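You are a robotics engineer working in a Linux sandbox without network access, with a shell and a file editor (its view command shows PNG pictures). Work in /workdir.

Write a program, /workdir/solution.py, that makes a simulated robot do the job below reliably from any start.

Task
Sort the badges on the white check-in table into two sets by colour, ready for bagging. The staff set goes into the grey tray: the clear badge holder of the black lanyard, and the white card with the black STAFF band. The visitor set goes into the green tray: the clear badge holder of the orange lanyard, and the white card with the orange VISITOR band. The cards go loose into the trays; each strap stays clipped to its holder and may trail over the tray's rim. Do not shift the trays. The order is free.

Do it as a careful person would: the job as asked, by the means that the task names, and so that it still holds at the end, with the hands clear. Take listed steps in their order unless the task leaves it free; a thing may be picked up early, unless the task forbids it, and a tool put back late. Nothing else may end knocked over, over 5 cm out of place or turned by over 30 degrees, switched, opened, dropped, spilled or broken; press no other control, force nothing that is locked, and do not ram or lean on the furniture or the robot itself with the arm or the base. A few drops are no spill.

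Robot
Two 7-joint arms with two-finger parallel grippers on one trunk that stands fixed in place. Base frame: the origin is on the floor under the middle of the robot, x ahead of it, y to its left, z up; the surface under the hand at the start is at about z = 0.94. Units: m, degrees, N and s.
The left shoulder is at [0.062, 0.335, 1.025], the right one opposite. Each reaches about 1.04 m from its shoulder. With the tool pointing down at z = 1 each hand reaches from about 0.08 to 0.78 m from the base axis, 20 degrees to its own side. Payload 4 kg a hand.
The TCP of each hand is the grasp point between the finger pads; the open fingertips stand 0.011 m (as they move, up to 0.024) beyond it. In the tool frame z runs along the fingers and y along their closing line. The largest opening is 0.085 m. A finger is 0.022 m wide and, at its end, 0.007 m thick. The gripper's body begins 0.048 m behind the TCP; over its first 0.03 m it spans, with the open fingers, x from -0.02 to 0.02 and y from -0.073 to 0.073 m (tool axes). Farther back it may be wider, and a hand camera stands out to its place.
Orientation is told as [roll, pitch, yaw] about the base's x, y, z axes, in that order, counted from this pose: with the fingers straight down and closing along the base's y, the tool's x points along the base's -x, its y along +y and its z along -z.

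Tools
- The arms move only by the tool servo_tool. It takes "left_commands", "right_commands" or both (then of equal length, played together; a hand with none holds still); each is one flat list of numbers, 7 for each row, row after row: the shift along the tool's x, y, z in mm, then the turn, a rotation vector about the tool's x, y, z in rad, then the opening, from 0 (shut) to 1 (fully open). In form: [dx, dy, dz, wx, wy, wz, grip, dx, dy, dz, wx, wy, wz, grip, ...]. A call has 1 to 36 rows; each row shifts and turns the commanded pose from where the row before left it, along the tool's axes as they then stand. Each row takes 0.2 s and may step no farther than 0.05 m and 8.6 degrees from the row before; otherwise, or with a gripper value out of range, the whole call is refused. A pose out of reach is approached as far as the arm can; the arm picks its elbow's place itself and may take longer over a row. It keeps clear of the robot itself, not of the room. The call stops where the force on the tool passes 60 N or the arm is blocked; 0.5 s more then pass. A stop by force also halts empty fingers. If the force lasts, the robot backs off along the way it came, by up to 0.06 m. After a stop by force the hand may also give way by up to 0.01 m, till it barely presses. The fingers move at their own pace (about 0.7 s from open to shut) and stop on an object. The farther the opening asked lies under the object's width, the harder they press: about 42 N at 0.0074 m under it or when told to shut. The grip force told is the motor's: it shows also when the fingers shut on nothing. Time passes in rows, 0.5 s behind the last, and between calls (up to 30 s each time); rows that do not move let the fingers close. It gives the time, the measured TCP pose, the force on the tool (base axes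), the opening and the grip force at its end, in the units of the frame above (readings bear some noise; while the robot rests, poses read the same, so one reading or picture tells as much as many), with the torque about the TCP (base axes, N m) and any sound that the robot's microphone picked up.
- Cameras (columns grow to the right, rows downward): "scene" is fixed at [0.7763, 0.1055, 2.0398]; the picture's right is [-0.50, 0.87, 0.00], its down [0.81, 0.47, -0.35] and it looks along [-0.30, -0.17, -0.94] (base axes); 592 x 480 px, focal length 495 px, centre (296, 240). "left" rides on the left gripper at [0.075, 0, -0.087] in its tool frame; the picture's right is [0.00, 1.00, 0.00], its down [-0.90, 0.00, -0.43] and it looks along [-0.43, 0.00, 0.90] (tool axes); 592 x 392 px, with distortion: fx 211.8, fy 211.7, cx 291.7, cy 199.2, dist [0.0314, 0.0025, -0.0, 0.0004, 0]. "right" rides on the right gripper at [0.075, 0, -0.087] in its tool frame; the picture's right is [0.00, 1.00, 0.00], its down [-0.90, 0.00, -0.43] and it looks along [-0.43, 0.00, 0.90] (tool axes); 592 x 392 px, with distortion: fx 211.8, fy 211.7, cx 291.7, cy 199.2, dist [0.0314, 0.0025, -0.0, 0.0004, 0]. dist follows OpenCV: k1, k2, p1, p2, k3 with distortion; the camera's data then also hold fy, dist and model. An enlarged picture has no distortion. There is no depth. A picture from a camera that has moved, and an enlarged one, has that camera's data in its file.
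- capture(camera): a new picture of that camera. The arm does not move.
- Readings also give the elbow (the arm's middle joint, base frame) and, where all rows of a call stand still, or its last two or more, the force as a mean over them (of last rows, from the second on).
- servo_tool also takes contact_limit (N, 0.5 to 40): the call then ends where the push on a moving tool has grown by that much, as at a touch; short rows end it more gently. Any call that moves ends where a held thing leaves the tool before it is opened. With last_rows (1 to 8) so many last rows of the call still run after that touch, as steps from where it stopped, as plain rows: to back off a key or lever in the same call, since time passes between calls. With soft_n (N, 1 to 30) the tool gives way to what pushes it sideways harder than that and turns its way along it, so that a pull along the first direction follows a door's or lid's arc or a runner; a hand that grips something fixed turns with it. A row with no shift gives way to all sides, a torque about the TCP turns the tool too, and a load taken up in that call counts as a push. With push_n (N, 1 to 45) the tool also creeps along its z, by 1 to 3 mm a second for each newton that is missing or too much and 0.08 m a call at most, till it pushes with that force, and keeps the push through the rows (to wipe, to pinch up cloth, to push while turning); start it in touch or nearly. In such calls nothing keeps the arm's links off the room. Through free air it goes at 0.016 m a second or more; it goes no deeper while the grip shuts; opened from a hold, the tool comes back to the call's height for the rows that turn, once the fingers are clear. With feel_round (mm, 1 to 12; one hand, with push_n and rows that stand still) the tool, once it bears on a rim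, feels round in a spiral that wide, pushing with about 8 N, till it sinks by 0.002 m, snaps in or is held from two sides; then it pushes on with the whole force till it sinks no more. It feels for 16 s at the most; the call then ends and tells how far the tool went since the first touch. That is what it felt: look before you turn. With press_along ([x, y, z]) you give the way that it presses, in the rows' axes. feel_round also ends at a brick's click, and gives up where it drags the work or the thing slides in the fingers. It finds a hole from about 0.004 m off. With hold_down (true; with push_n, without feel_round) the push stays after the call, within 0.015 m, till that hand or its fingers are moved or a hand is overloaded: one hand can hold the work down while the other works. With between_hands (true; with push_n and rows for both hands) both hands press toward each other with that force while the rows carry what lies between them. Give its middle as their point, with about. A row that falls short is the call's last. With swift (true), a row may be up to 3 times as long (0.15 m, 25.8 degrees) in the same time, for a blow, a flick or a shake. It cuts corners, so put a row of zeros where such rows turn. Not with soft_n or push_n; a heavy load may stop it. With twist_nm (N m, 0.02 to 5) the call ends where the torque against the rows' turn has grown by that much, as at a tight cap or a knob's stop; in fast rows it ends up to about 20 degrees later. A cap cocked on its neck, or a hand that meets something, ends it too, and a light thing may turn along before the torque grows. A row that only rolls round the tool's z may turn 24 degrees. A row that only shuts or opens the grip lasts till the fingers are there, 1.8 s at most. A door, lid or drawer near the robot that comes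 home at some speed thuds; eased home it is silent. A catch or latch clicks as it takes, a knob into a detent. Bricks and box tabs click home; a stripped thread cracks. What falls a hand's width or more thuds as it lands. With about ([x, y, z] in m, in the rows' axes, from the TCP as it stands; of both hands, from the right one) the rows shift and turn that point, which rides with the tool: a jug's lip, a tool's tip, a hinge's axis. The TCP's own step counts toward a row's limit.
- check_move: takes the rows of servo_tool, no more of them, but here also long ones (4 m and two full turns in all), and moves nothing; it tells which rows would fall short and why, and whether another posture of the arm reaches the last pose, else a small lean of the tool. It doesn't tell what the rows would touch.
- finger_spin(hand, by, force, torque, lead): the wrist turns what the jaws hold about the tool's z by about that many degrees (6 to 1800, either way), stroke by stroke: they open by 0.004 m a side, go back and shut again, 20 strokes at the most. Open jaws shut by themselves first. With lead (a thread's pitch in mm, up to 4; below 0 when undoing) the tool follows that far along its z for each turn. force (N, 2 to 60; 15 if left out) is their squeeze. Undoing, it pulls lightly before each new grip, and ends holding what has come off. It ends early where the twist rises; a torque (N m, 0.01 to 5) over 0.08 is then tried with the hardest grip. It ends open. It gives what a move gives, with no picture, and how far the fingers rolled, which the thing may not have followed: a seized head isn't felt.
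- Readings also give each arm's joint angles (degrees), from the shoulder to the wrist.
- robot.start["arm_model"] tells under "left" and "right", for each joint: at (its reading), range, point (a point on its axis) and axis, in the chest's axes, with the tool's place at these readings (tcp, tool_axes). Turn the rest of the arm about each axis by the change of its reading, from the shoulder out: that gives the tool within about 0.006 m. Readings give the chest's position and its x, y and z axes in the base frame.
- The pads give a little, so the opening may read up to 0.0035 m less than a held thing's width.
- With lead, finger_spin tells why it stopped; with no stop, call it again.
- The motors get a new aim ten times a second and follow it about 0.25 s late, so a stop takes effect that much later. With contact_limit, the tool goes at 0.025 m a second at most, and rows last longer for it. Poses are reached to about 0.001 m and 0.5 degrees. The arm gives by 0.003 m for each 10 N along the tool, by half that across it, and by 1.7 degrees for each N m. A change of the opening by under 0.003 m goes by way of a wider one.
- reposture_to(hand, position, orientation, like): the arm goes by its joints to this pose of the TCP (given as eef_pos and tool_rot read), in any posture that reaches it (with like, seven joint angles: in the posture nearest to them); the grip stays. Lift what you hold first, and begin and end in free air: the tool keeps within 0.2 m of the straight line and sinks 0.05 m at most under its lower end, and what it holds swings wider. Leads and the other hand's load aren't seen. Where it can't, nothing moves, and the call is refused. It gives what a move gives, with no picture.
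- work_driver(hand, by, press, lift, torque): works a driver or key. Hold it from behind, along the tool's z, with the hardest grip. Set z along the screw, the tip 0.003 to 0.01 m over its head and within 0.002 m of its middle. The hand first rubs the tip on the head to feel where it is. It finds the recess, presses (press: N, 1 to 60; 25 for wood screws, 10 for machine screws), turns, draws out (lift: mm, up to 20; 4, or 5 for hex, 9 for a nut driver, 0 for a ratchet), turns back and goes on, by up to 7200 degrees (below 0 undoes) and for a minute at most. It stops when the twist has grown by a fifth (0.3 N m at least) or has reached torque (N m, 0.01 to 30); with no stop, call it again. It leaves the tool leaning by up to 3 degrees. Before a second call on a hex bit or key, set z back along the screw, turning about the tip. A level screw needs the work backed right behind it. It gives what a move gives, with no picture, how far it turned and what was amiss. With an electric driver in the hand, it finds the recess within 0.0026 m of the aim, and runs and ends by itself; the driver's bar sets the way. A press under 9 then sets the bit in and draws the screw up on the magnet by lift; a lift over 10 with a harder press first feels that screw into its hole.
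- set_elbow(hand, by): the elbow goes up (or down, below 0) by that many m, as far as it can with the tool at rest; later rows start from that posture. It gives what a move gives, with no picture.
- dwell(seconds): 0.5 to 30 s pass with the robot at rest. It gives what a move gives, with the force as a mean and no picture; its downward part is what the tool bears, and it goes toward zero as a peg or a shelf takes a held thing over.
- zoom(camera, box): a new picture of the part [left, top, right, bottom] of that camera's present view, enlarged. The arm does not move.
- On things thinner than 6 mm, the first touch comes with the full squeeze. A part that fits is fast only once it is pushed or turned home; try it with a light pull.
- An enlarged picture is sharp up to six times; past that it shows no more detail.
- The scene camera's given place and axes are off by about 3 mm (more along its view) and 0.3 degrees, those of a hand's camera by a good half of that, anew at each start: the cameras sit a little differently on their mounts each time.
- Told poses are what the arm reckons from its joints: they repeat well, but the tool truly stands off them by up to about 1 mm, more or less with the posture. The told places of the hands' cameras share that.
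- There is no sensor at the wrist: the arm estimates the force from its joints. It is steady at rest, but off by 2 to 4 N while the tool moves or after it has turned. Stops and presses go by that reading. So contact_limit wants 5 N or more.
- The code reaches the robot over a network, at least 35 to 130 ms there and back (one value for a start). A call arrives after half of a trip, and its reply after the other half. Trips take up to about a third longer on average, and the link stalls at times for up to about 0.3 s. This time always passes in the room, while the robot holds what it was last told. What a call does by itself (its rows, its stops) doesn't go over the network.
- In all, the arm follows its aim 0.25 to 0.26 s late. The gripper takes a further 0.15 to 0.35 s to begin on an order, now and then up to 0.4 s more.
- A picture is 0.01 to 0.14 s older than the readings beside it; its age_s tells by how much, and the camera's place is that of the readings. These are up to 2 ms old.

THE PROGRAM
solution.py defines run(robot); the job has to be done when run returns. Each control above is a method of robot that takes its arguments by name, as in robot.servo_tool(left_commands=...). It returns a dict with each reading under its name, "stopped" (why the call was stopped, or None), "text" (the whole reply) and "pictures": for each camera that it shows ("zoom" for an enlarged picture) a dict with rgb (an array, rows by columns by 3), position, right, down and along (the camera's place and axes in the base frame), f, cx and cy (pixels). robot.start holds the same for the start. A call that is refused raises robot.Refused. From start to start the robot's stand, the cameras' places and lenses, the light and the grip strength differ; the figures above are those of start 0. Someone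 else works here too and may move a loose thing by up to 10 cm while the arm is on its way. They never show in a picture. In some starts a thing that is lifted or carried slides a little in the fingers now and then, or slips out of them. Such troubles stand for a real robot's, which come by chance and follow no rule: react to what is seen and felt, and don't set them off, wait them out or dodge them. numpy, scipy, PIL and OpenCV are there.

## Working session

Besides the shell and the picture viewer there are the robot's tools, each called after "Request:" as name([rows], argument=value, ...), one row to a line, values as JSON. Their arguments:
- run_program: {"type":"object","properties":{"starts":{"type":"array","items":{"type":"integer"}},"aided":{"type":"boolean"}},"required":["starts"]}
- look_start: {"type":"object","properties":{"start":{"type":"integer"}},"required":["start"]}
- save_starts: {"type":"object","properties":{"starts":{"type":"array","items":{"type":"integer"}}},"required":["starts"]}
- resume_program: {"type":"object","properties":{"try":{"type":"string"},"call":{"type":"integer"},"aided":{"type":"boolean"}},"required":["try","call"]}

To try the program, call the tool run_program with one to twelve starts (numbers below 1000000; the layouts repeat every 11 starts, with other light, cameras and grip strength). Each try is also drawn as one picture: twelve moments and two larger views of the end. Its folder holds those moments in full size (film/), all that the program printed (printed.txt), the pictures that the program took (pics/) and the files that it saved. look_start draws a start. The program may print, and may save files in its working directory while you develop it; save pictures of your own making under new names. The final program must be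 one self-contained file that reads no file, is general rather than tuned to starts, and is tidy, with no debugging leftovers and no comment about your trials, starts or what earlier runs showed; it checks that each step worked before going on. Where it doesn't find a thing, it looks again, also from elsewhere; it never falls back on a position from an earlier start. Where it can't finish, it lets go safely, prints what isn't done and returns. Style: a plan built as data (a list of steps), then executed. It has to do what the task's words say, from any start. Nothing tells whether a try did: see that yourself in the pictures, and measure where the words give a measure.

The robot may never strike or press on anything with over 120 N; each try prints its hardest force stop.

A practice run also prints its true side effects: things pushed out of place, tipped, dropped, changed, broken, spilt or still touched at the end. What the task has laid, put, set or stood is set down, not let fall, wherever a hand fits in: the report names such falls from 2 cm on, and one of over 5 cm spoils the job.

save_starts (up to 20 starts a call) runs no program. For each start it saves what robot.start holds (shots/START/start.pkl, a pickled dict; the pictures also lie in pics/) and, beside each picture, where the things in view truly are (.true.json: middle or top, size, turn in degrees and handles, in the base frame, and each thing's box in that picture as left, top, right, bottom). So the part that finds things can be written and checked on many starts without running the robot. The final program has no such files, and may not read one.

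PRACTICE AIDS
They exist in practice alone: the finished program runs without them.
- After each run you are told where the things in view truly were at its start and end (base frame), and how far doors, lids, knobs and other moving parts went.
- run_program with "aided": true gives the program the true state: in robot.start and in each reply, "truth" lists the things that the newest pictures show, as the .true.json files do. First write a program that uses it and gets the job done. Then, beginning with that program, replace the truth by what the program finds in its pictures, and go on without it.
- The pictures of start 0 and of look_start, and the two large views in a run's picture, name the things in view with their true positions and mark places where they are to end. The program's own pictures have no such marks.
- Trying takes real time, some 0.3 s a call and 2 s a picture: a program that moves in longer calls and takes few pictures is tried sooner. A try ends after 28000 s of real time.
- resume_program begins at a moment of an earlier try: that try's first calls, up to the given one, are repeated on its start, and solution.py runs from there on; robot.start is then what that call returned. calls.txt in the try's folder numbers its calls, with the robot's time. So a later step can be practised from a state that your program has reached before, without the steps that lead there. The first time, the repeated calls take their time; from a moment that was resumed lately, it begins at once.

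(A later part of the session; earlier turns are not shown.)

```bash
cd /workdir && python3 -c "
import cv2,numpy as np
a=cv2.imread('shots/3/pics/000_left.png');b=cv2.imread('shots/3/pics/000_right.png')
c=cv2.imread('shots/9/pics/000_left.png');d=cv2.imread('shots/1/pics/000_right.png')
im=np.vstack([np.hstack([b,a]),np.hstack([d,c])])
cv2.imwrite('viz/h.png',cv2.resize(im,None,fx=1.6,fy=1.6,interpolation=cv2.INTER_CUBIC))
"; python3 -c "
import pickle
for i in range(20):
    d=pickle.load(open(f'/workdir/shots/{i}/start.pkl','rb'))
    p=d['pictures']['left'];q=d['pictures']['right']
    print(i,d['left_tool_rot'],d['right_tool_rot'],d['left_joint angles'],d['right_joint angles'],p['rgb'].shape,p['f'],q['f'],p['position']-d['left_eef_pos'],p['along'],p.get('dist'),d['pictures']['scene']['rgb'].shape, d['pictures']['scene'].get('dist'))
"; pip list 2>/dev/null
```

```text
0 [0.0, 0.0, 0.0] [0.0, 0.0, 0.0] [21.2, 1.5, -9.3, 80.3, 0.3, 98.2, 149.6] [22.5, 0.9, -7.2, 80.9, 0.1, 98.2, 150.2] (392, 592, 3) 211.8 211.8 [-0.075  -0.0005  0.0879] [ 0.4308 -0.0011 -0.9024] [ 0.0314  0.0025 -0.      0.0004  0.    ] (480, 592, 3) None
1 [0.0, 0.0, 0.0] [-0.1, 0.0, 0.0] [37.5, 11.1, -0.9, 69.3, 0.2, 99.7, 141.6] [117.5, -20.6, 77.1, 81.7, 20.6, 102.4, 143.3] (392, 592, 3) 211.8 211.8 [-0.0752  0.      0.0876] [ 0.43    0.0019 -0.9029] [ 0.0314  0.0025 -0.      0.0004  0.    ] (480, 592, 3) None
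2 [0.0, 0.0, 0.0] [-0.1, 0.1, -0.1] [42.5, -1.0, 14.8, 74.2, 0.3, 106.8, 152.4] [32.9, 5.1, -0.4, 76.5, 0.0, 98.6, 146.6] (392, 592, 3) 211.8 211.8 [-0.0745  0.0002  0.0877] [ 4.305e-01  7.000e-04 -9.026e-01] [ 0.0314  0.0025 -0.      0.0004  0.    ] (480, 592, 3) None
3 [0.0, 0.0, 0.0] [0.0, 0.0, 0.0] [33.2, 6.6, -1.6, 74.6, 0.2, 98.8, 145.2] [33.5, 6.8, -1.6, 74.4, 0.2, 98.8, 145.0] (392, 592, 3) 211.8 211.8 [-7.49e-02 -1.00e-04  8.76e-02] [ 0.4296  0.0024 -0.903 ] [ 0.0314  0.0025 -0.      0.0004  0.    ] (480, 592, 3) None
4 [0.0, -0.1, 0.0] [-0.1, -0.2, -0.3] [27.8, 6.6, -6.8, 67.5, 0.8, 105.9, 145.7] [132.6, -25.9, 80.6, 77.8, 26.7, 105.0, 134.2] (392, 592, 3) 211.8 211.8 [-0.0754 -0.0003  0.0874] [ 0.4313  0.0024 -0.9023] [ 0.0314  0.0025 -0.      0.0004  0.    ] (480, 592, 3) None
5 [0.0, 0.0, 0.0] [0.0, 0.0, 0.0] [29.3, 3.6, -3.0, 78.0, 0.2, 98.4, 147.8] [36.6, 11.9, -2.9, 68.3, 0.6, 99.8, 140.6] (392, 592, 3) 211.8 211.8 [-7.51e-02  1.00e-04  8.74e-02] [ 4.292e-01 -1.000e-04 -9.032e-01] [ 0.0314  0.0025 -0.      0.0004  0.    ] (480, 592, 3) None
6 [0.0, 0.0, -0.1] [0.0, 0.0, 0.0] [29.8, 7.6, -5.7, 66.9, 0.7, 105.6, 144.9] [30.9, 3.5, -0.6, 73.6, 0.0, 102.9, 148.5] (392, 592, 3) 211.8 211.8 [-0.075  -0.0002  0.0878] [ 0.4308 -0.0014 -0.9024] [ 0.0314  0.0025 -0.      0.0004  0.    ] (480, 592, 3) None
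7 [0.0, 0.0, 0.0] [0.1, 0.0, -0.1] [24.9, 14.7, -21.8, 61.4, 5.6, 104.8, 135.4] [31.2, 1.7, 0.7, 79.9, -0.2, 98.3, 149.5] (392, 592, 3) 211.8 211.8 [-7.52e-02 -1.00e-04  8.75e-02] [ 4.293e-01 -3.000e-04 -9.032e-01] [ 0.0314  0.0025 -0.      0.0004  0.    ] (480, 592, 3) None
8 [0.0, 0.0, 0.0] [0.0, 0.1, 0.0] [30.3, 2.3, -0.7, 79.4, 0.0, 98.2, 149.0] [31.0, 4.9, -2.3, 76.8, 0.2, 98.4, 146.7] (392, 592, 3) 211.8 211.8 [-0.0747  0.      0.0877] [ 0.4303 -0.0013 -0.9027] [ 0.0314  0.0025 -0.      0.0004  0.    ] (480, 592, 3) None
9 [-0.1, -0.1, 0.0] [0.1, 0.1, 0.0] [96.1, -8.7, 58.5, 79.8, 7.7, 104.6, 144.0] [-11.2, 5.1, 31.2, 77.0, -2.7, 98.7, -138.1] (392, 592, 3) 211.8 211.8 [-0.0755  0.0001  0.0875] [ 4.313e-01 -7.000e-04 -9.022e-01] [ 0.0314  0.0025 -0.      0.0004  0.    ] (480, 592, 3) None
10 [0.0, -0.1, 0.0] [0.0, 0.0, 0.0] [12.9, 2.9, -0.4, 78.8, 0.1, 98.2, 166.7] [-10.7, 5.1, 31.8, 77.0, -2.7, 98.6, -138.1] (392, 592, 3) 211.8 211.8 [-0.0757  0.      0.0874] [ 4.324e-01 -5.000e-04 -9.017e-01] [ 0.0314  0.0025 -0.      0.0004  0.    ] (480, 592, 3) None
11 [-0.2, -0.1, 0.1] [0.0, 0.0, 0.0] [34.0, 7.9, -1.9, 73.1, 0.1, 98.8, 144.1] [28.4, 1.9, -2.4, 79.8, 0.1, 98.3, 149.2] (392, 592, 3) 211.8 211.8 [-0.0751  0.0003  0.0876] [ 0.4325 -0.0019 -0.9016] [ 0.0314  0.0025 -0.      0.0004  0.    ] (480, 592, 3) None
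12 [0.1, 0.1, 0.0] [-0.1, 0.1, 0.1] [43.1, 10.8, 6.5, 69.8, -1.2, 99.6, 143.2] [31.2, 2.7, -0.2, 79.1, 0.0, 98.3, 148.8] (392, 592, 3) 211.8 211.8 [-0.0747  0.      0.0876] [ 4.288e-01 -7.000e-04 -9.034e-01] [ 0.0314  0.0025 -0.      0.0004  0.    ] (480, 592, 3) None
13 [0.0, 0.0, 0.0] [0.0, 0.0, 0.0] [23.1, 1.5, -7.3, 80.2, 0.2, 98.2, 149.6] [32.4, 4.3, -0.4, 77.2, 0.0, 98.4, 147.2] (392, 592, 3) 211.8 211.8 [-0.0749  0.0003  0.0873] [ 4.306e-01 -3.000e-04 -9.026e-01] [ 0.0314  0.0025 -0.      0.0004  0.    ] (480, 592, 3) None
14 [0.0, 0.0, 0.0] [0.0, 0.0, 0.0] [35.4, 8.4, -0.8, 72.6, 0.1, 99.0, 143.8] [20.4, 1.4, -9.9, 80.4, 0.2, 98.3, 149.7] (392, 592, 3) 211.8 211.8 [-0.0753 -0.0001  0.0876] [ 4.300e-01 -7.000e-04 -9.028e-01] [ 0.0314  0.0025 -0.      0.0004  0.    ] (480, 592, 3) None
15 [0.0, 0.0, 0.0] [0.1, -0.1, 0.1] [35.6, 10.6, -2.9, 69.9, 0.6, 99.5, 141.6] [29.0, 0.3, 1.6, 69.2, -0.1, 110.3, 152.7] (392, 592, 3) 211.8 211.8 [-0.0752 -0.0003  0.0873] [ 4.312e-01  4.000e-04 -9.022e-01] [ 0.0314  0.0025 -0.      0.0004  0.    ] (480, 592, 3) None
16 [0.1, 0.0, 0.0] [0.0, 0.0, 0.0] [33.7, 2.9, 2.4, 78.9, 0.0, 98.3, 148.6] [28.7, 4.4, -4.4, 77.3, 0.4, 98.4, 146.9] (392, 592, 3) 211.8 211.8 [-0.0755 -0.0002  0.0874] [ 4.299e-01  5.000e-04 -9.029e-01] [ 0.0314  0.0025 -0.      0.0004  0.    ] (480, 592, 3) None
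17 [0.0, 0.0, -0.1] [0.0, 0.0, 0.0] [29.7, 8.5, -7.7, 72.6, 1.1, 99.0, 142.9] [30.8, 7.2, -4.0, 66.8, 0.5, 106.0, 145.5] (392, 592, 3) 211.8 211.8 [-0.0756  0.0002  0.0876] [ 4.305e-01 -4.000e-04 -9.025e-01] [ 0.0314  0.0025 -0.      0.0004  0.    ] (480, 592, 3) None
18 [0.0, 0.0, 0.0] [0.1, 0.1, 0.0] [30.8, 8.3, -6.2, 72.8, 0.9, 99.0, 143.2] [-46.2, 15.2, -80.0, 76.7, 15.1, 100.3, 149.3] (392, 592, 3) 211.8 211.8 [-0.0753  0.0004  0.0876] [ 4.307e-01  3.000e-04 -9.026e-01] [ 0.0314  0.0025 -0.      0.0004  0.    ] (480, 592, 3) None
19 [0.0, 0.0, -0.1] [0.0, 0.0, 0.1] [82.8, -4.9, 51.1, 71.6, 4.0, 111.4, 149.9] [-2.2, 5.4, 41.6, 77.2, -3.6, 98.7, -136.8] (392, 592, 3) 211.8 211.8 [-7.5e-02  1.0e-04  8.8e-02] [ 4.301e-01 -8.000e-04 -9.028e-01] [ 0.0314  0.0025 -0.      0.0004  0.    ] (480, 592, 3) None
```

View /workdir/viz/h.png

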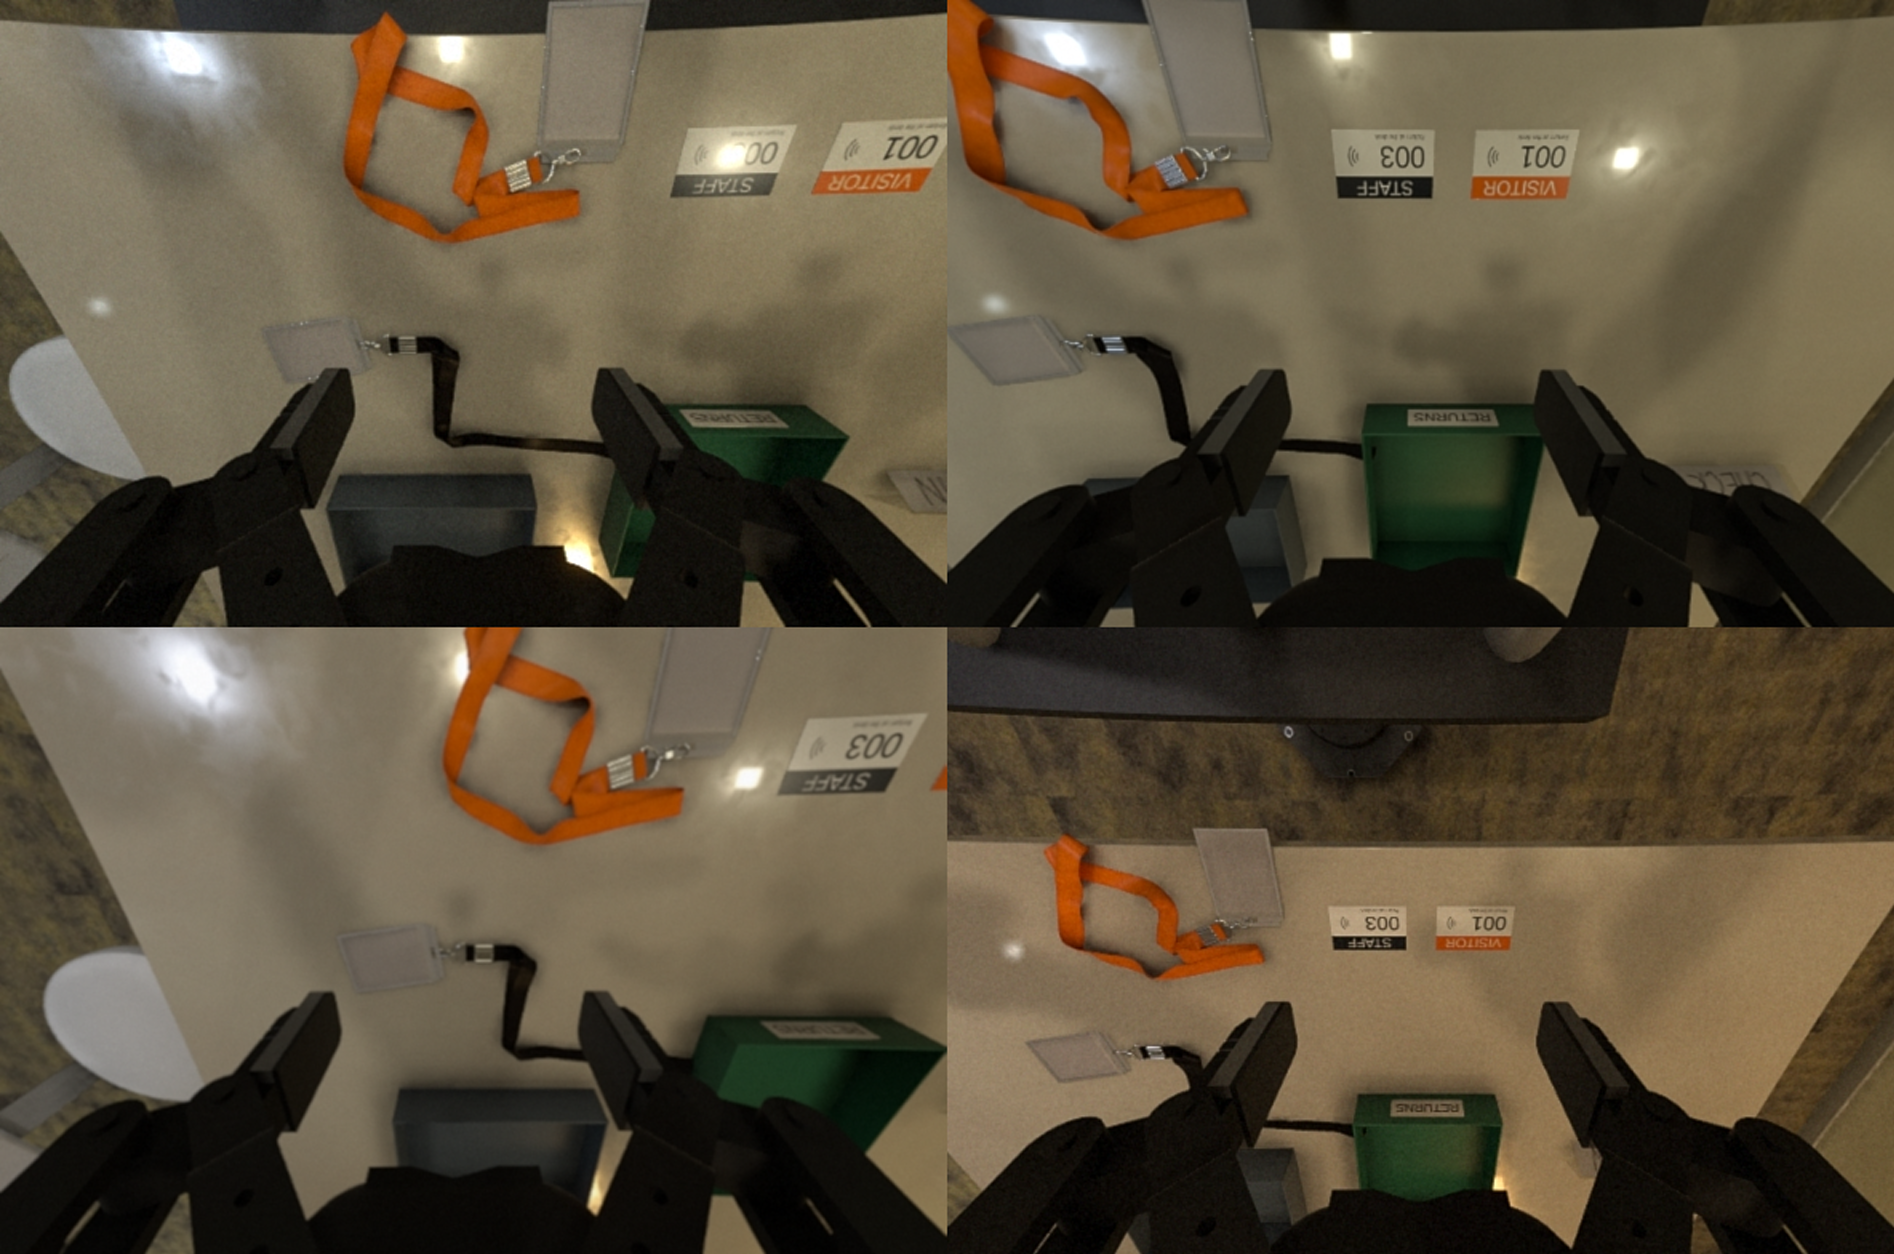

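```bash
mkdir -p /workdir/dev && cd /workdir && cat > dev/lib0.py <<'EOF'
import numpy as np, cv2, time, pickle
from scipy.spatial.transform import Rotation as Rot
DOWN = np.diag([-1.0, 1.0, -1.0])
def wrap(a): return (a + 180.0) % 360.0 - 180.0
def unit(a): return np.array([np.cos(np.radians(a)), np.sin(np.radians(a))])
def bearing(v): return float(np.degrees(np.arctan2(v[1], v[0])))
def tool_rot(heading, lean=(0, 0)):
    """heading: direction of the camera side; lean: horizontal vector, degrees"""
    R = Rot.from_euler('z', heading + 180, degrees=True).as_matrix() @ DOWN
    return Rot.from_rotvec(np.radians([lean[1], -lean[0], 0])).as_matrix() @ R
def split(R):
    z = R[:, 2]
    ang = np.degrees(np.arccos(np.clip(-z[2], -1, 1)))
    n = np.hypot(z[0], z[1])
    lean = z[:2] / n * ang if n > 1e-9 else np.zeros(2)
    U = Rot.from_rotvec(np.radians([lean[1], -lean[0], 0])).as_matrix().T @ R
    return bearing(U[:2, 0]), lean
class Arm:
    def __init__(s, w, name):
        s.w, s.name, s.grip = w, name, 1.0
        st = w.robot.start
        s.shoulder = np.array([0.062, 0.335 if name == 'left' else -0.335, 1.025])
    def get(s, k): return s.w.last[f'{s.name}_{k}']
    @property
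    def pos(s): return np.array(s.get('eef_pos'))
    @property
    def R(s): return Rot.from_euler('xyz', s.get('tool_rot'), degrees=True).as_matrix() @ DOWN
    def az(s, p): return bearing(np.asarray(p)[:2] - s.shoulder[:2])
    def rows(s, way, step=0.04, turn=7.5):
        p0, R0 = s.pos, s.R
        h0, l0 = split(R0)
        out = []
        pp, Rp = p0, R0
        for p1, h1, l1 in way:
            p1 = np.array(p1, float); l1 = np.array(l1, float)
            a0, a1 = s.az(p0), s.az(p1)
            h0 = a0 + wrap(h0 - a0); h1 = a1 + wrap(h1 - a1)
            n = int(max(1, np.ceil(np.linalg.norm(p1 - p0) / step), np.ceil((abs(h1 - h0) + np.linalg.norm(l1 - l0)) / turn)))
            for t in np.arange(1, n + 1) / n:
                p = p0 + t * (p1 - p0); R = tool_rot(h0 + t * (h1 - h0), l0 + t * (l1 - l0))
                out.append([*(Rp.T @ (p - pp) * 1000), *Rot.from_matrix(Rp.T @ R).as_rotvec(), s.grip])
                pp, Rp = p, R
            p0, h0, l0 = p1, h1, l1
        return out
    def play(s, rows, **kw):
        for i in range(0, len(rows), 36):
            t = time.time()
            r = s.w.robot.servo_tool(**{s.name + '_commands': [float(v) for row in rows[i:i + 36] for v in row]}, **kw)
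            s.w.last = r
            s.say(f'n={len(rows[i:i+36])} {kw} rt={time.time()-t:.1f}')
            if r['stopped']: break
        return r
    def say(s, tag=''):
        r = s.w.last
        print(f"[{r['time']:.1f}] {s.name} {tag} pos {s.get('eef_pos')} rot {s.get('tool_rot')} F {s.get('contact_force')} M {s.get('moment')} w {s.get('width')} gf {s.get('gripper_force')} q {s.get('joint angles')} stop {r['stopped']}")
    def go(s, p, h, lean=(0, 0), step=0.04, **kw): return s.play(s.rows([(p, h, lean)], step), **kw)
    def jaws(s, width, n=1, **kw):
        s.grip = float(np.clip(width / 0.085, 0, 1))
        return s.play([[0] * 6 + [s.grip]] * n, **kw)
class World:
    def __init__(s, robot):
        s.robot, s.last = robot, robot.start
        s.left, s.right = Arm(s, 'left'), Arm(s, 'right')
def show_truth(r, names=('card', 'holder', 'tray')):
    for t in r.get('truth', []):
        if any(n in t['name'] for n in names): print('    T', t['name'], t['centre'], t.get('yaw'), t.get('tilt'), t.get('foot_top_z'))
EOF
cat > dev/exp1.py <<'EOF'
def run(robot):
    w = World(robot); L = w.left
    print([k for k in robot.start], dir(robot))
    tr = robot.start['truth']
    print(type(tr), tr if isinstance(tr, dict) else tr[:2])
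    c = np.array([0.29, 0.22])
    L.grip = 0.066 / 0.085
    r = L.go([*c, 1.03], -90)
    print(r['text']); print(list(r), list(r['pictures']))
    t=time.time(); r = robot.capture(camera='left'); print(time.time()-t, list(r), r['text']); show_truth(r)
    t=time.time(); r = robot.zoom(camera='left', box=[196, 60, 396, 260]); print(time.time()-t, r['text'], {k:(v if k!='rgb' else v.shape) for k,v in r['pictures']['zoom'].items()})
    t=time.time(); r = robot.zoom(camera='scene', box=[150, 130, 350, 290]); print(time.time()-t, r['text'], {k:(v if k!='rgb' else v.shape) for k,v in r['pictures']['zoom'].items()})
    r = robot.check_move(left_commands=[v for row in L.rows([([0.85,0.2,0.97],0,(0,0))],step=0.2,turn=30) for v in row]); print({k:v for k,v in r.items() if k not in('truth',)})
    L.go([*c, 0.972], -90)
    L.go([*c, 0.950], -90, step=0.002, contact_limit=6)
    L.jaws(0.066, 3)
    robot.capture(camera='left')
    L.jaws(0.050, 1)
    L.jaws(0.050, 3)
    r = robot.capture(camera='left'); show_truth(r)
    L.go([*c, 0.99], -90, step=0.01)
    r = robot.capture(camera='left'); show_truth(r)
    L.go([0.45, 0.2, 0.99], 0)
    L.go([0.47, 0.2, 1.04], 0)
    L.go([0.66, 0.2, 1.04], 0)
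    r = robot.capture(camera='left'); show_truth(r)
    L.go([0.66, 0.2, 0.985], 0)
    L.go([0.66, 0.2, 0.955], 0, step=0.002, contact_limit=6)
    L.jaws(0.066, 1)
    L.go([0.66, 0.2, 1.08], 0)
    r = robot.capture(camera='left'); show_truth(r)
EOF
cat dev/lib0.py dev/exp1.py > solution.py
```

```text
(no output)
```

Request:
run_program(starts=[0], aided=true)

```text
start 0: the program ran to its end; ended at 24 s after 23 calls; force stops 0; side effects: none; picture: runs/002_start0/film.png
truly, at the start (base frame, m): long black lanyard's badge holder middle [0.476, -0.29, 0.942], turned -81.0 degrees; packed tray middle [0.77, -0.17, 0.965], turned 0.0 degrees; orange lanyard's badge holder middle [0.235, -0.03, 0.942], turned -180.0 degrees; returns tray middle [0.68, 0.17, 0.965], turned -90.0 degrees; access card middle [0.29, 0.1, 0.94], turned -90.0 degrees; access card middle [0.29, 0.22, 0.94], turned -90.0 degrees; orange lanyard middle [0.288, -0.139, 0.945], its own corners [[0.291, -0.094, 0.941], [0.31, -0.088, 0.943], [0.292, -0.094, 0.943], [0.31, -0.087, 0.941]], 76% lying open; tape crimp middle [0.296, -0.076, 0.943], turned to 8.8 degrees (shut -170.0, open 170.0); swivel ring middle [0.289, -0.058, 0.944], turned to -0.0 degrees (shut 0.0, open 360.0); tape crimp middle [0.469, -0.197, 0.942], turned to -5.9 degrees (shut -170.0, open 170.0); swivel ring middle [0.469, -0.216, 0.943], turned to -0.0 degrees (shut 0.0, open 360.0); snap hook middle [0.283, -0.038, 0.943], turned to -71.0 degrees (shut -76.0, open 75.0); snap hook middle [0.469, -0.237, 0.943], turned to -9.3 degrees (shut -75.0, open 75.0); long black lanyard middle [0.576, -0.088, 0.943], its own corners [[0.479, -0.181, 0.941], [0.479, -0.181, 0.943], [0.459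, -0.181, 0.943], [0.459, -0.181, 0.941]], 61% lying open
truly, at the end (base frame, m): long black lanyard's badge holder middle [0.476, -0.29, 0.942], turned -81.0 degrees; packed tray middle [0.77, -0.17, 0.965], turned 0.0 degrees; orange lanyard's badge holder middle [0.235, -0.03, 0.942], turned -180.0 degrees; returns tray middle [0.68, 0.17, 0.966], turned -90.0 degrees; access card middle [0.29, 0.1, 0.94], turned -90.0 degrees; access card middle [0.29, 0.22, 0.94], turned -90.0 degrees; orange lanyard middle [0.288, -0.139, 0.945], its own corners [[0.291, -0.094, 0.941], [0.31, -0.088, 0.943], [0.292, -0.094, 0.943], [0.31, -0.087, 0.941]], 76% lying open; tape crimp middle [0.296, -0.076, 0.943], turned to 8.8 degrees (shut -170.0, open 170.0); swivel ring middle [0.289, -0.058, 0.944], turned to -0.0 degrees (shut 0.0, open 360.0); tape crimp middle [0.469, -0.197, 0.942], turned to -5.9 degrees (shut -170.0, open 170.0); swivel ring middle [0.469, -0.216, 0.943], turned to -0.0 degrees (shut 0.0, open 360.0); snap hook middle [0.283, -0.038, 0.943], turned to -71.0 degrees (shut -76.0, open 75.0); snap hook middle [0.469, -0.237, 0.943], turned to -9.3 degrees (shut -75.0, open 75.0); check-in sign middle [0.67, 0.497, 0.961], turned -88.0 degrees; long black lanyard middle [0.576, -0.088, 0.943], its own corners [[0.479, -0.181, 0.941], [0.479, -0.181, 0.943], [0.459, -0.181, 0.943], [0.459, -0.181, 0.941]], 61% lying open
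truly, parts that move: tape crimp turns from -170 (shut) to 170 (open) degrees: 8.8 at the start, 8.8 to 8.8 on the way, 8.8 at the end; swivel ring turns from 0 (shut) to 360 (open) degrees: -0 at the start, -0 to -0 on the way, -0 at the end; tape crimp turns from -170 (shut) to 170 (open) degrees: -5.9 at the start, -5.9 to -5.9 on the way, -5.9 at the end; swivel ring turns from 0 (shut) to 360 (open) degrees: -0 at the start, -0 to -0 on the way, -0 at the end; snap hook turns from -76 (shut) to 75 (open) degrees: -71 at the start, -71 to -71 on the way, -71 at the end; snap hook turns from -75 (shut) to 75 (open) degrees: -9.3 at the start, -9.3 to -9.3 on the way, -9.3 at the end
43]
    T returns tray [0.68, 0.17, 0.965] -90.0 0 [0.94, 0.991]
    T access card [0.29, 0.1, 0.94] -90.0 0 [0.94, 0.941]
    T access card [0.29, 0.22, 0.94] -90.0 0 [0.94, 0.941]
[14.9] left n=13 {} rt=1.5 pos [0.4504, 0.1997, 0.9896] rot [0.1, -0.3, 179.7] F [-0.3, 0.5, -0.1] M [-0.29, -0.02, 0.04] w 0.0504 gf 0.1 q [18.8, 17.3, 0.9, 96.6, -0.5, 66.3, -17.4] stop None
[15.9] left n=2 {} rt=0.7 pos [0.47, 0.2003, 1.0399] rot [-0.1, 0.1, -179.8] F [-0.9, 1.5, -0.7] M [-0.17, -0.19, -0.13] w 0.0504 gf 0.0 q [18.5, 17.3, 1.3, 86.9, -0.3, 75.8, -17.4] stop None
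[17.5] left n=5 {} rt=0.9 pos [0.6601, 0.2001, 1.04] rot [-0.1, -0.1, -179.8] F [-0.6, 2.2, 1.7] M [-0.5, -0.32, -0.05] w 0.0504 gf 0.1 q [13.1, 45.8, 2.9, 38.4, -2.0, 96.0, -11.5] stop None
    T long black lanyard's badge holder [0.476, -0.29, 0.942] -81.0 0 [0.94, 0.943]
    T packed tray [0.77, -0.17, 0.965] 0.0 0 [0.94, 0.99]
    T orange lanyard's badge holder [0.235, -0.03, 0.942] -180.0 0 [0.94, 0.943]
    T returns tray [0.68, 0.17, 0.965] -90.0 0 [0.94, 0.991]
    T access card [0.29, 0.1, 0.94] -90.0 0 [0.94, 0.941]
    T access card [0.29, 0.22, 0.94] -90.0 0 [0.94, 0.941]
[18.6] left n=2 {} rt=0.6 pos [0.6594, 0.1995, 0.9853] rot [-0.1, 0.0, 179.7] F [-0.5, -0.7, -1.5] M [-0.05, -0.21, 0.06] w 0.0504 gf 0.0 q [13.2, 45.4, 2.6, 49.1, -1.7, 85.5, -11.0] stop None
[22.1] left n=16 {'contact_limit': 6} rt=2.6 pos [0.6599, 0.1998, 0.9641] rot [0.1, 0.0, -180.0] F [0.0, 2.5, 1.7] M [-0.29, 0.09, -0.09] w 0.0504 gf 0.1 q [13.1, 45.9, 2.5, 52.1, -1.9, 82.0, -11.1] stop stopped in row 14 (left hand): the force on the tool changed by as much as was asked; the commanded pose now lies on the row's line, as far along as the tool got
[23.2] left n=1 {} rt=0.9 pos [0.6599, 0.1998, 0.964] rot [0.1, 0.0, -180.0] F [0.1, 2.0, 0.8] M [-0.2, 0.09, -0.08] w 0.0664 gf 0.0 q [13.1, 45.9, 2.5, 52.1, -1.9, 82.0, -11.1] stop None
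[24.3] left n=3 {} rt=0.6 pos [0.6594, 0.2001, 1.0798] rot [0.1, 0.1, -180.0] F [-0.3, 0.2, -0.6] M [0.02, -0.07, -0.17] w 0.0664 gf 0.0 q [12.7, 47.0, 2.8, 28.7, -2.2, 104.2, -11.4] stop None
    T long black lanyard's badge holder [0.476, -0.29, 0.942] -81.0 0 [0.94, 0.943]
    T packed tray [0.77, -0.17, 0.965] 0.0 0 [0.94, 0.99]
    T orange lanyard's badge holder [0.235, -0.03, 0.942] -180.0 0 [0.94, 0.943]
    T returns tray [0.68, 0.17, 0.966] -90.0 0 [0.94, 0.991]
    T access card [0.29, 0.1, 0.94] -90.0 0 [0.94, 0.941]
    T access card [0.29, 0.22, 0.94] -90.0 0 [0.94, 0.941]
```

```bash
cd /workdir && ls runs/002_start0 runs/002_start0/pics runs/002_start0/film; grep -v '  T ' runs/002_start0/printed.txt | cut -c1-2500; cat runs/002_start0/calls.txt | cut -c1-200
```

```text
runs/002_start0:
calls.txt
film
film.png
pics
printed.txt
solution.py

runs/002_start0/film:
00_0s.png
01_0s.png
02_7s.png
03_7s.png
04_7s.png
05_15s.png
06_15s.png
07_22s.png
08_22s.png
09_22s.png
10_24s.png
11_24s.png

runs/002_start0/pics:
000_left.json
000_left.png
000_right.json
000_right.png
000_scene.json
000_scene.png
002_left.json
002_left.png
003_zoom.json
003_zoom.png
004_zoom.json
004_zoom.png
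010_left.json
010_left.png
013_left.json
013_left.png
015_left.json
015_left.png
020_left.json
020_left.png
026_left.json
026_left.png
['stopped', 'text', 'time', 'left_eef_pos', 'left_tool_rot', 'left_contact_force', 'left_moment', 'left_width', 'left_gripper_force', 'left_joint angles', 'left_elbow', 'right_eef_pos', 'right_tool_rot', 'right_contact_force', 'right_moment', 'right_width', 'right_gripper_force', 'right_joint angles', 'right_elbow', 'chest position', 'chest axes', 'truth', 'pictures', 'arm_model'] ['Refused', '__class__', '__delattr__', '__dict__', '__dir__', '__doc__', '__eq__', '__firstlineno__', '__format__', '__ge__', '__getattr__', '__getattribute__', '__getstate__', '__gt__', '__hash__', '__init__', '__init_subclass__', '__le__', '__lt__', '__module__', '__ne__', '__new__', '__reduce__', '__reduce_ex__', '__repr__', '__setattr__', '__sizeof__', '__static_attributes__', '__str__', '__subclasshook__', '__weakref__', '_answer', '_n', 'start']
<class 'list'> [{'name': "long black lanyard's badge holder", 'centre': [0.476, -0.29, 0.942], 'size': [0.104, 0.072, 0.003], 'yaw': -81.0, 'tilt': 0, 'foot_top_z': [0.94, 0.943]}, {'name': 'packed tray', 'centre': [0.77, -0.17, 0.965], 'size': [0.2, 0.26, 0.05], 'yaw': 0.0, 'tilt': 0, 'foot_top_z': [0.94, 0.99]}]
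[3.0] left n=12 {} rt=1.5 pos [0.2899, 0.2204, 1.0296] rot [0.0, 0.2, 90.3] F [1.0, 0.1, 2.2] M [-0.04, 0.06, -0.23] w 0.0664 gf 0.2 q [14.4, -5.6, -9.4, 114.9, -1.2, 70.5, 66.3] stop None
time: 3.0
left_eef_pos: [0.2899, 0.2204, 1.0296]
left_tool_rot: [0.0, 0.2, 90.3]
left_contact_force: [1.0, 0.1, 2.2]
left_moment: [-0.04, 0.06, -0.23]
left_width: 0.0664
left_gripper_force: 0.2
left_joint angles: [14.4, -5.6, -9.4, 114.9, -1.2, 70.5, 66.3]
left_elbow: [0.021, 0.3459, 1.443]
right_eef_pos: [0.3342, -0.1727, 1.1812]
right_tool_rot: [0.0, 0.0, 0.0]
right_contact_force: [0.1, 0.7, -0.3]
right_moment: [-0.06, -0.14, 0.18]
right_width: 0.0853
right_gripper_force: 0.0
right_joint angles: [22.5, 0.9, -7.2, 80.9, 0.1, 98.2, 150.2]
right_elbow: [0.0669, -0.333, 1.4459]
left joints allow a turn about the tool's z of: [110.0, -240.0]
chest position: [-0.0001, -0.0, 1.0247]
chest axes: [[1.0, 0.0, 0.0], [0.0, 1.0, 0.0], [0.0, 0.0, 1.0]]
['stopped', 'text', 'time', 'left_eef_pos', 'left_tool_rot', 'left_contact_force', 'left_moment', 'left_width', 'left_gripper_force', 'left_joint angles', 'left_elbow', 'right_eef_pos', 'right_tool_rot', 'right_contact_force', 'right_moment', 'right_width', 'right_gripper_force', 'right_joint angles', 'right_elbow', "left joints allow a turn about the tool's z of", 'chest position', 'chest axes', 'truth', 'pictures'] []
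0.5831758975982666 ['stopped', 'text', 'taken', 'truth', 'pictures'] taken
0.3995485305786133 1.98 times; it has an f, cx and cy of its own {'position': array([0.2904, 0.1453, 1.1177]), 'right': array([-1.    , -0.003 , -0.0011]), 'down': array([-0.0032,  0.9048,  0.4259]), 'along': array([-3.000e-04,  4.259e-01, -9.048e-01]), 'f': 419.7, 'cx': 287.7, 'cy': 272.2, 'age_s': 0.03, 'rgb': (393, 592, 3)}
0.3900632858276367 2.96 times; it has an f, cx and cy of its own {'position': array([0.7763, 0.1055, 2.0398]), 'right': array([-0.4967,  0.8679,  0.    ]), 'down': array([ 0.8126,  0.4651, -0.3514]), 'along': array([-0.305 , -0.1745, -0.9362]), 'f': 1464.7, 'cx': 432.2, 'cy': 328.8, 'age_s': 0.118, 'rgb': (480, 592, 3)}
{'stopped': None, 'text': 'left hand would fall short: row 3 (row 3: joint 4 at its end (1 is at the shoulder); short by 0.117 m and 19.0 degrees; no clear posture reaches the last pose from here; it does with the tool turned by [0.0, -30.0, 0.0] degrees about the base axes)', 'left hand would fall short': 'row 3 (row 3: joint 4 at its end (1 is at the shoulder); short by 0.117 m and 19.0 degrees; no clear posture reaches the last pose from here; it does with the tool turned by [0.0, -30.0, 0.0] degrees about the base axes)', 'pictures': {}}
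[4.2] left n=2 {} rt=0.5 pos [0.2897, 0.2196, 0.9722] rot [0.3, -0.2, 89.5] F [1.3, -0.5, 2.9] M [0.09, 0.26, -0.09] w 0.0664 gf 0.0 q [14.9, -1.4, -10.2, 122.7, -0.2, 58.9, 65.5] stop None
[7.0] left n=12 {'contact_limit': 6} rt=1.3 pos [0.2898, 0.2199, 0.9575] rot [-0.3, 0.0, 90.1] F [0.1, -0.1, 0.4] M [-0.02, -0.04, 0.11] w 0.0664 gf 0.8 q [14.9, -0.4, -10.4, 125.0, 0.0, 55.1, 64.6] stop stopped in row 11 (left hand): the force on the tool changed by as much as was asked; the commanded pose now lies on the row's line, as far along as the tool got
[8.1] left n=3 {} rt=0.7 pos [0.2898, 0.2199, 0.9575] rot [-0.3, 0.0, 90.1] F [-0.1, -0.1, 0.1] M [-0.04, -0.05, 0.09] w 0.0664 gf 0.3 q [15.0, -0.5, -10.4, 125.1, 0.0, 55.1, 64.5] stop None
[9.5] left n=1 {} rt=0.7 pos [0.29, 0.2191, 0.9616] rot [-0.2, 0.2, 89.9] F [-2.5, -0.6, 9.5] M [-0.13, -0.06, -0.05] w 0.0488 gf 3.6 q [14.9, -0.7, -10.3, 124.4, -0.2, 56.1, 65.1] stop None
[10.7] left n=3 {} rt=0.7 pos [0.2901, 0.2192, 0.9616] rot [-0.2, 0.2, 89.9] F [-2.4, -0.6, 9.3] M [-0.13, -0.06, -0.07] w 0.0488 gf 3.8 q [14.9, -0.7, -10.3, 124.4, -0.2, 56.0, 65.1] stop None
[11.8] left n=3 {} rt=0.6 pos [0.2893, 0.2201, 0.9665] rot [-0.2, 0.1, 90.0] F [-1.2, 0.4, -1.7] M [-0.23, -0.14, -0.24] w 0.0536 gf 0.1 q [14.7, -1.3, -10.2, 123.9, -0.3, 57.2, 65.3] stop stopped in row 3 (left hand): the held thing left the tool; the commanded pose is now the measured one
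[14.9] left n=13 {} rt=1.5 pos [0.4504, 0.1997, 0.9896] rot [0.1, -0.3, 179.7] F [-0.3, 0.5, -0.1] M [-0.29, -0.02, 0.04] w 0.0504 gf 0.1 q [18.8, 17.3, 0.9, 96.6, -0.5, 66.3, -17.4] stop None
[15.9] left n=2 {} rt=0.7 pos [0.47, 0.2003, 1.0399] rot [-0.1, 0.1, -179.8] F [-0.9, 1.5, -0.7] M [-0.17, -0.19, -0.13] w 0.0504 gf 0.0 q [18.5, 17.3, 1.3, 86.9, -0.3, 75.8, -17.4] stop None
[17.5] left n=5 {} rt=0.9 pos [0.6601, 0.2001, 1.04] rot [-0.1, -0.1, -179.8] F [-0.6, 2.2, 1.7] M [-0.5, -0.32, -0.05] w 0.0504 gf 0.1 q [13.1, 45.8, 2.9, 38.4, -2.0, 96.0, -11.5] stop None
[18.6] left n=2 {} rt=0.6 pos [0.6594, 0.1995, 0.9853] rot [-0.1, 0.0, 179.7] F [-0.5, -0.7, -1.5] M [-0.05, -0.21, 0.06] w 0.0504 gf 0.0 q [13.2, 45.4, 2.6, 49.1, -1.7, 85.5, -11.0] stop None
[22.1] left n=16 {'contact_limit': 6} rt=2.6 pos [0.6599, 0.1998, 0.9641] rot [0.1, 0.0, -180.0] F [0.0, 2.5, 1.7] M [-0.29, 0.09, -0.09] w 0.0504 gf 0.1 q [13.1, 45.9, 2.5, 52.1, -1.9, 82.0, -11.1] stop stopped in row 14 (left hand): the force on the tool changed by as much as was asked; the commanded pose now lies on the row's line, as far along as the tool got
[23.2] left n=1 {} rt=0.9 pos [0.6599, 0.1998, 0.964] rot [0.1, 0.0, -180.0] F [0.1, 2.0, 0.8] M [-0.2, 0.09, -0.08] w 0.0664 gf 0.0 q [13.1, 45.9, 2.5, 52.1, -1.9, 82.0, -11.1] stop None
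[24.3] left n=3 {} rt=0.6 pos [0.6594, 0.2001, 1.0798] rot [0.1, 0.1, -180.0] F [-0.3, 0.2, -0.6] M [0.02, -0.07, -0.17] w 0.0664 gf 0.0 q [12.7, 47.0, 2.8, 28.7, -2.2, 104.2, -11.4] stop None
1 3.0 s servo_tool
2 3.0 s capture
3 3.1 s zoom
4 3.1 s zoom
5 3.2 s check_move
6 4.2 s servo_tool
7 7.0 s servo_tool
8 8.1 s servo_tool
9 8.2 s capture
10 9.5 s servo_tool
11 10.7 s servo_tool
12 10.7 s capture
13 11.8 s servo_tool
14 11.8 s capture
15 14.9 s servo_tool
16 15.9 s servo_tool
17 17.5 s servo_tool
18 17.5 s capture
19 18.6 s servo_tool
20 22.1 s servo_tool
21 23.2 s servo_tool
22 24.3 s servo_tool
23 24.4 s capture
```

View /workdir/runs/002_start0/film.png

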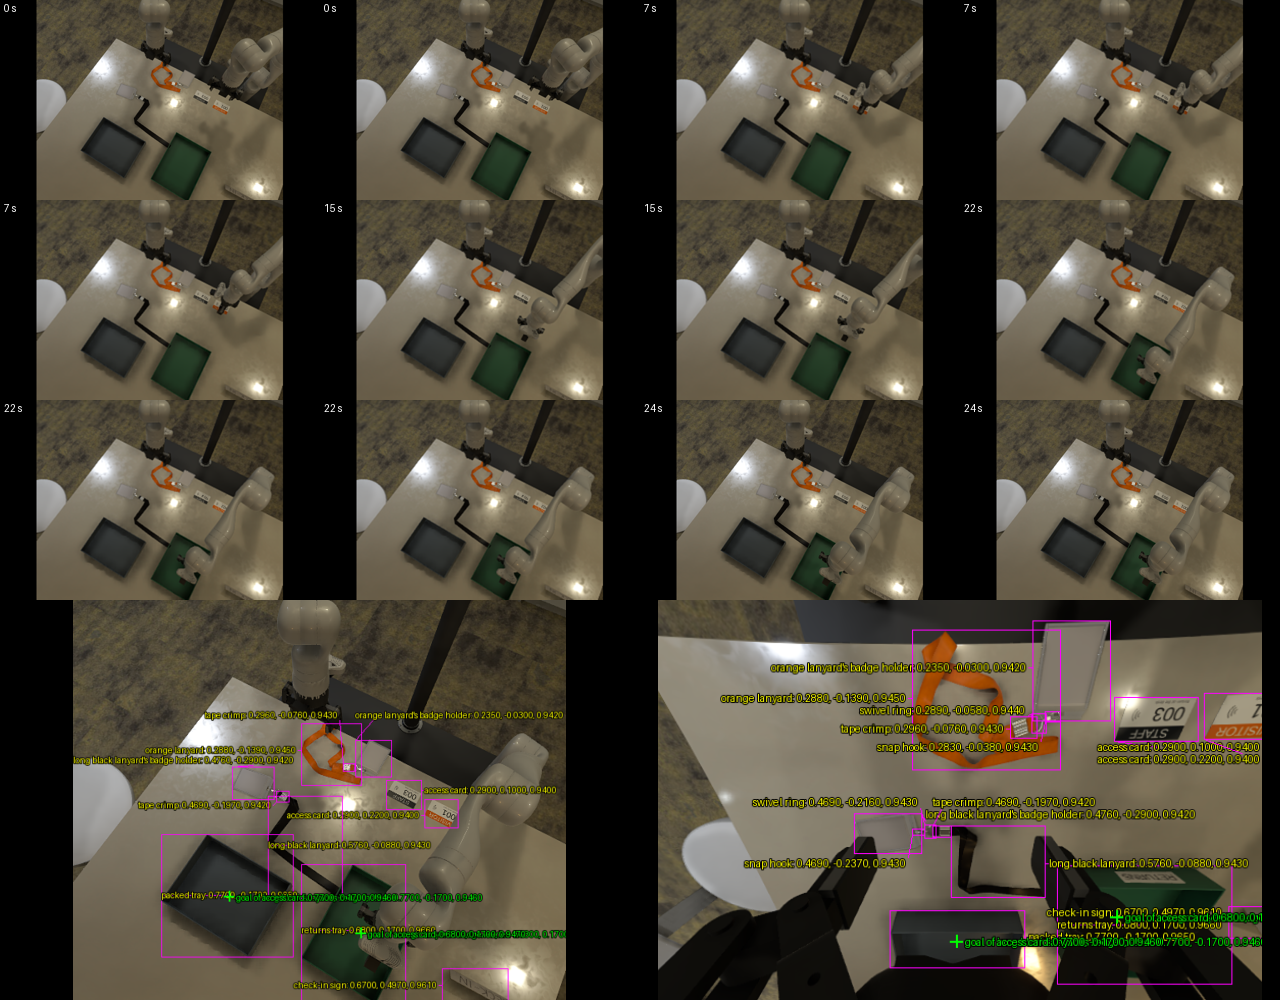

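```bash
cd /workdir && cat > dev/sheet.py <<'EOF'
import sys,cv2,numpy as np,os
def sheet(files,out,cols=3,scale=1.0):
    ims=[]
    for f in files:
        im=cv2.imread(f); im=cv2.resize(im,None,fx=scale,fy=scale,interpolation=cv2.INTER_AREA)
        cv2.putText(im,os.path.basename(f)[:-4],(5,16),0,0.5,(0,255,255),1); ims.append(im)
    H=max(i.shape[0] for i in ims);W=max(i.shape[1] for i in ims)
    rows=(len(ims)+cols-1)//cols
    S=np.zeros((rows*H,cols*W,3),np.uint8)
    for k,i in enumerate(ims): S[k//cols*H:k//cols*H+i.shape[0],k%cols*W:k%cols*W+i.shape[1]]=i
    cv2.imwrite(out,S)
if __name__=='__main__':
    sheet(sys.argv[3:],'/workdir/viz/s.png',int(sys.argv[1]),float(sys.argv[2]))
EOF
python3 dev/sheet.py 3 0.9 runs/002_start0/pics/{002_left,003_zoom,004_zoom,010_left,013_left,015_left}.png
```

```text
(no output)
```

View /workdir/viz/s.png

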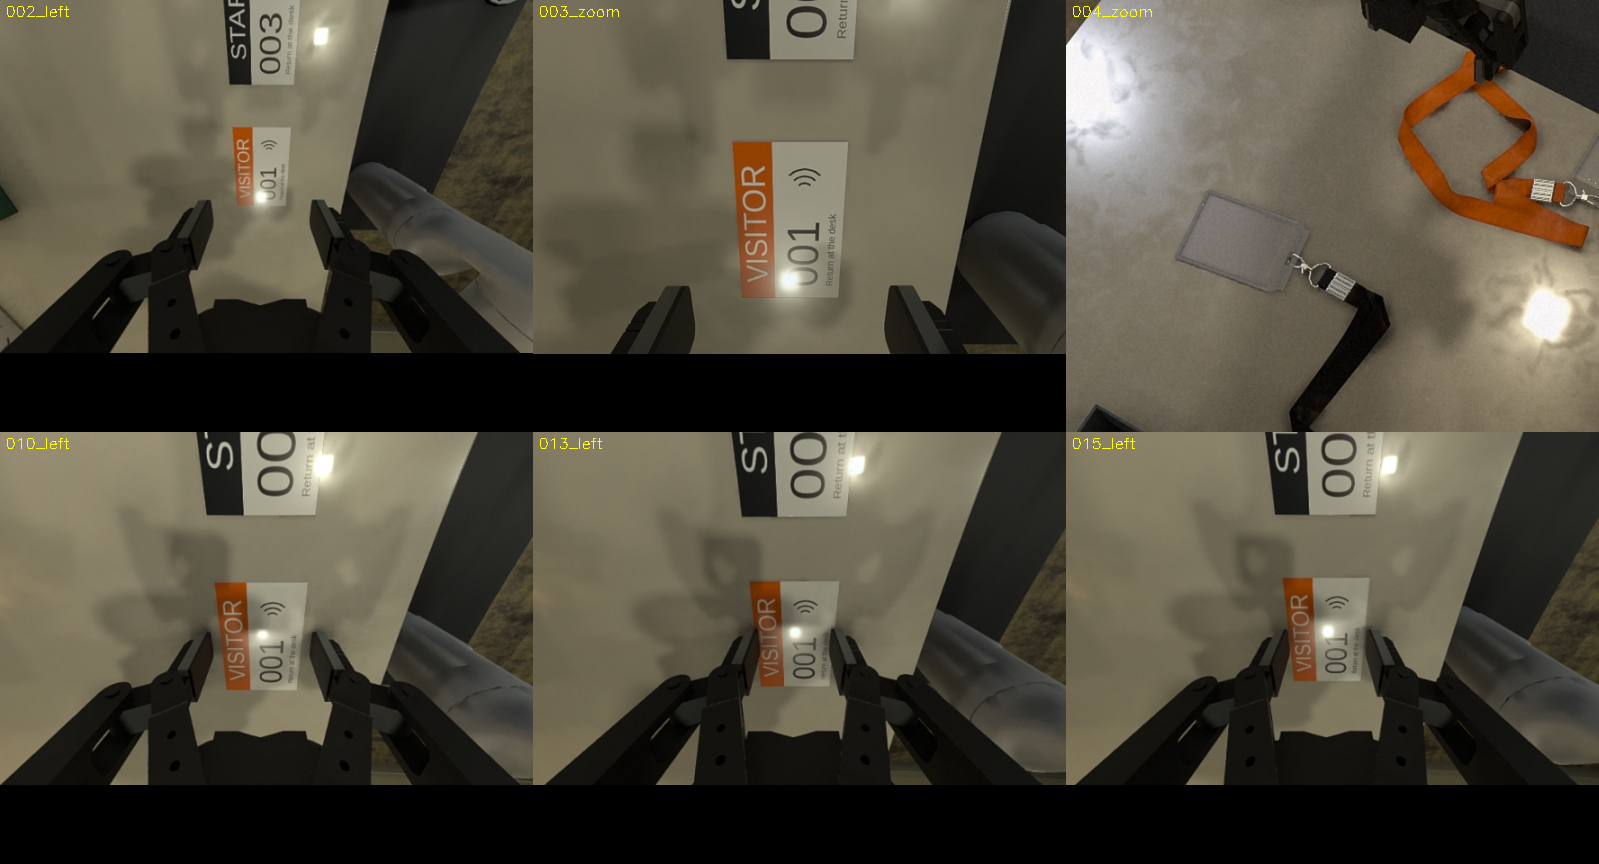

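```bash
cd /workdir && cat > dev/exp2.py <<'EOF'
def find(robot, cam, name, near):
    r = robot.capture(camera=cam)
    c = [t for t in r['truth'] if name in t['name']]
    t = min(c, key=lambda t: np.linalg.norm(np.array(t['centre'][:2]) - near[:2]))
    print('    T', t['name'], t['centre'], t['yaw'], t['tilt'], t['foot_top_z'])
    return np.array(t['centre']), t['yaw']
def run(robot):
    w = World(robot); L = w.left
    c = np.array([0.29, 0.22, 0.94]); yaw=-90
    L.grip = 0.064 / 0.085
    L.go([*c[:2], 1.0], -90)
    for dz, sq in [(0.0, 0.0), (0.001, 0.0), (0.0015, 0.0), (0.002, 0.0), (0.001, 0.046), (0.0, 0.046), (-0.001, 0.0), (-0.002, 0.0),(0.001,0.049)]:
        print('=====', dz, sq)
        c, yaw = find(robot, 'left', 'card', c)
        if abs(wrap(yaw+90))>90: yaw+=180
        L.grip = 0.064 / 0.085
        L.go([*c[:2], 0.968], yaw)
        L.go([*c[:2], 0.950], yaw, step=0.002, contact_limit=6)
        z = L.pos[2]
        L.play([[0,0,-dz*1000,0,0,0,L.grip]])
        L.jaws(sq, 1)
        L.jaws(sq, 2)
        find(robot, 'left', 'card', c)
        L.play([[0,0,-2,0,0,0,L.grip]]*4+[[0,0,-5,0,0,0,L.grip]]*2)
        find(robot, 'left', 'card', c)
        L.go([*c[:2], z+0.003], yaw)
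        L.jaws(0.064)
        L.go([*c[:2], 0.99], yaw)
EOF
cat dev/lib0.py dev/exp2.py > solution.py
```

```text
(no output)
```

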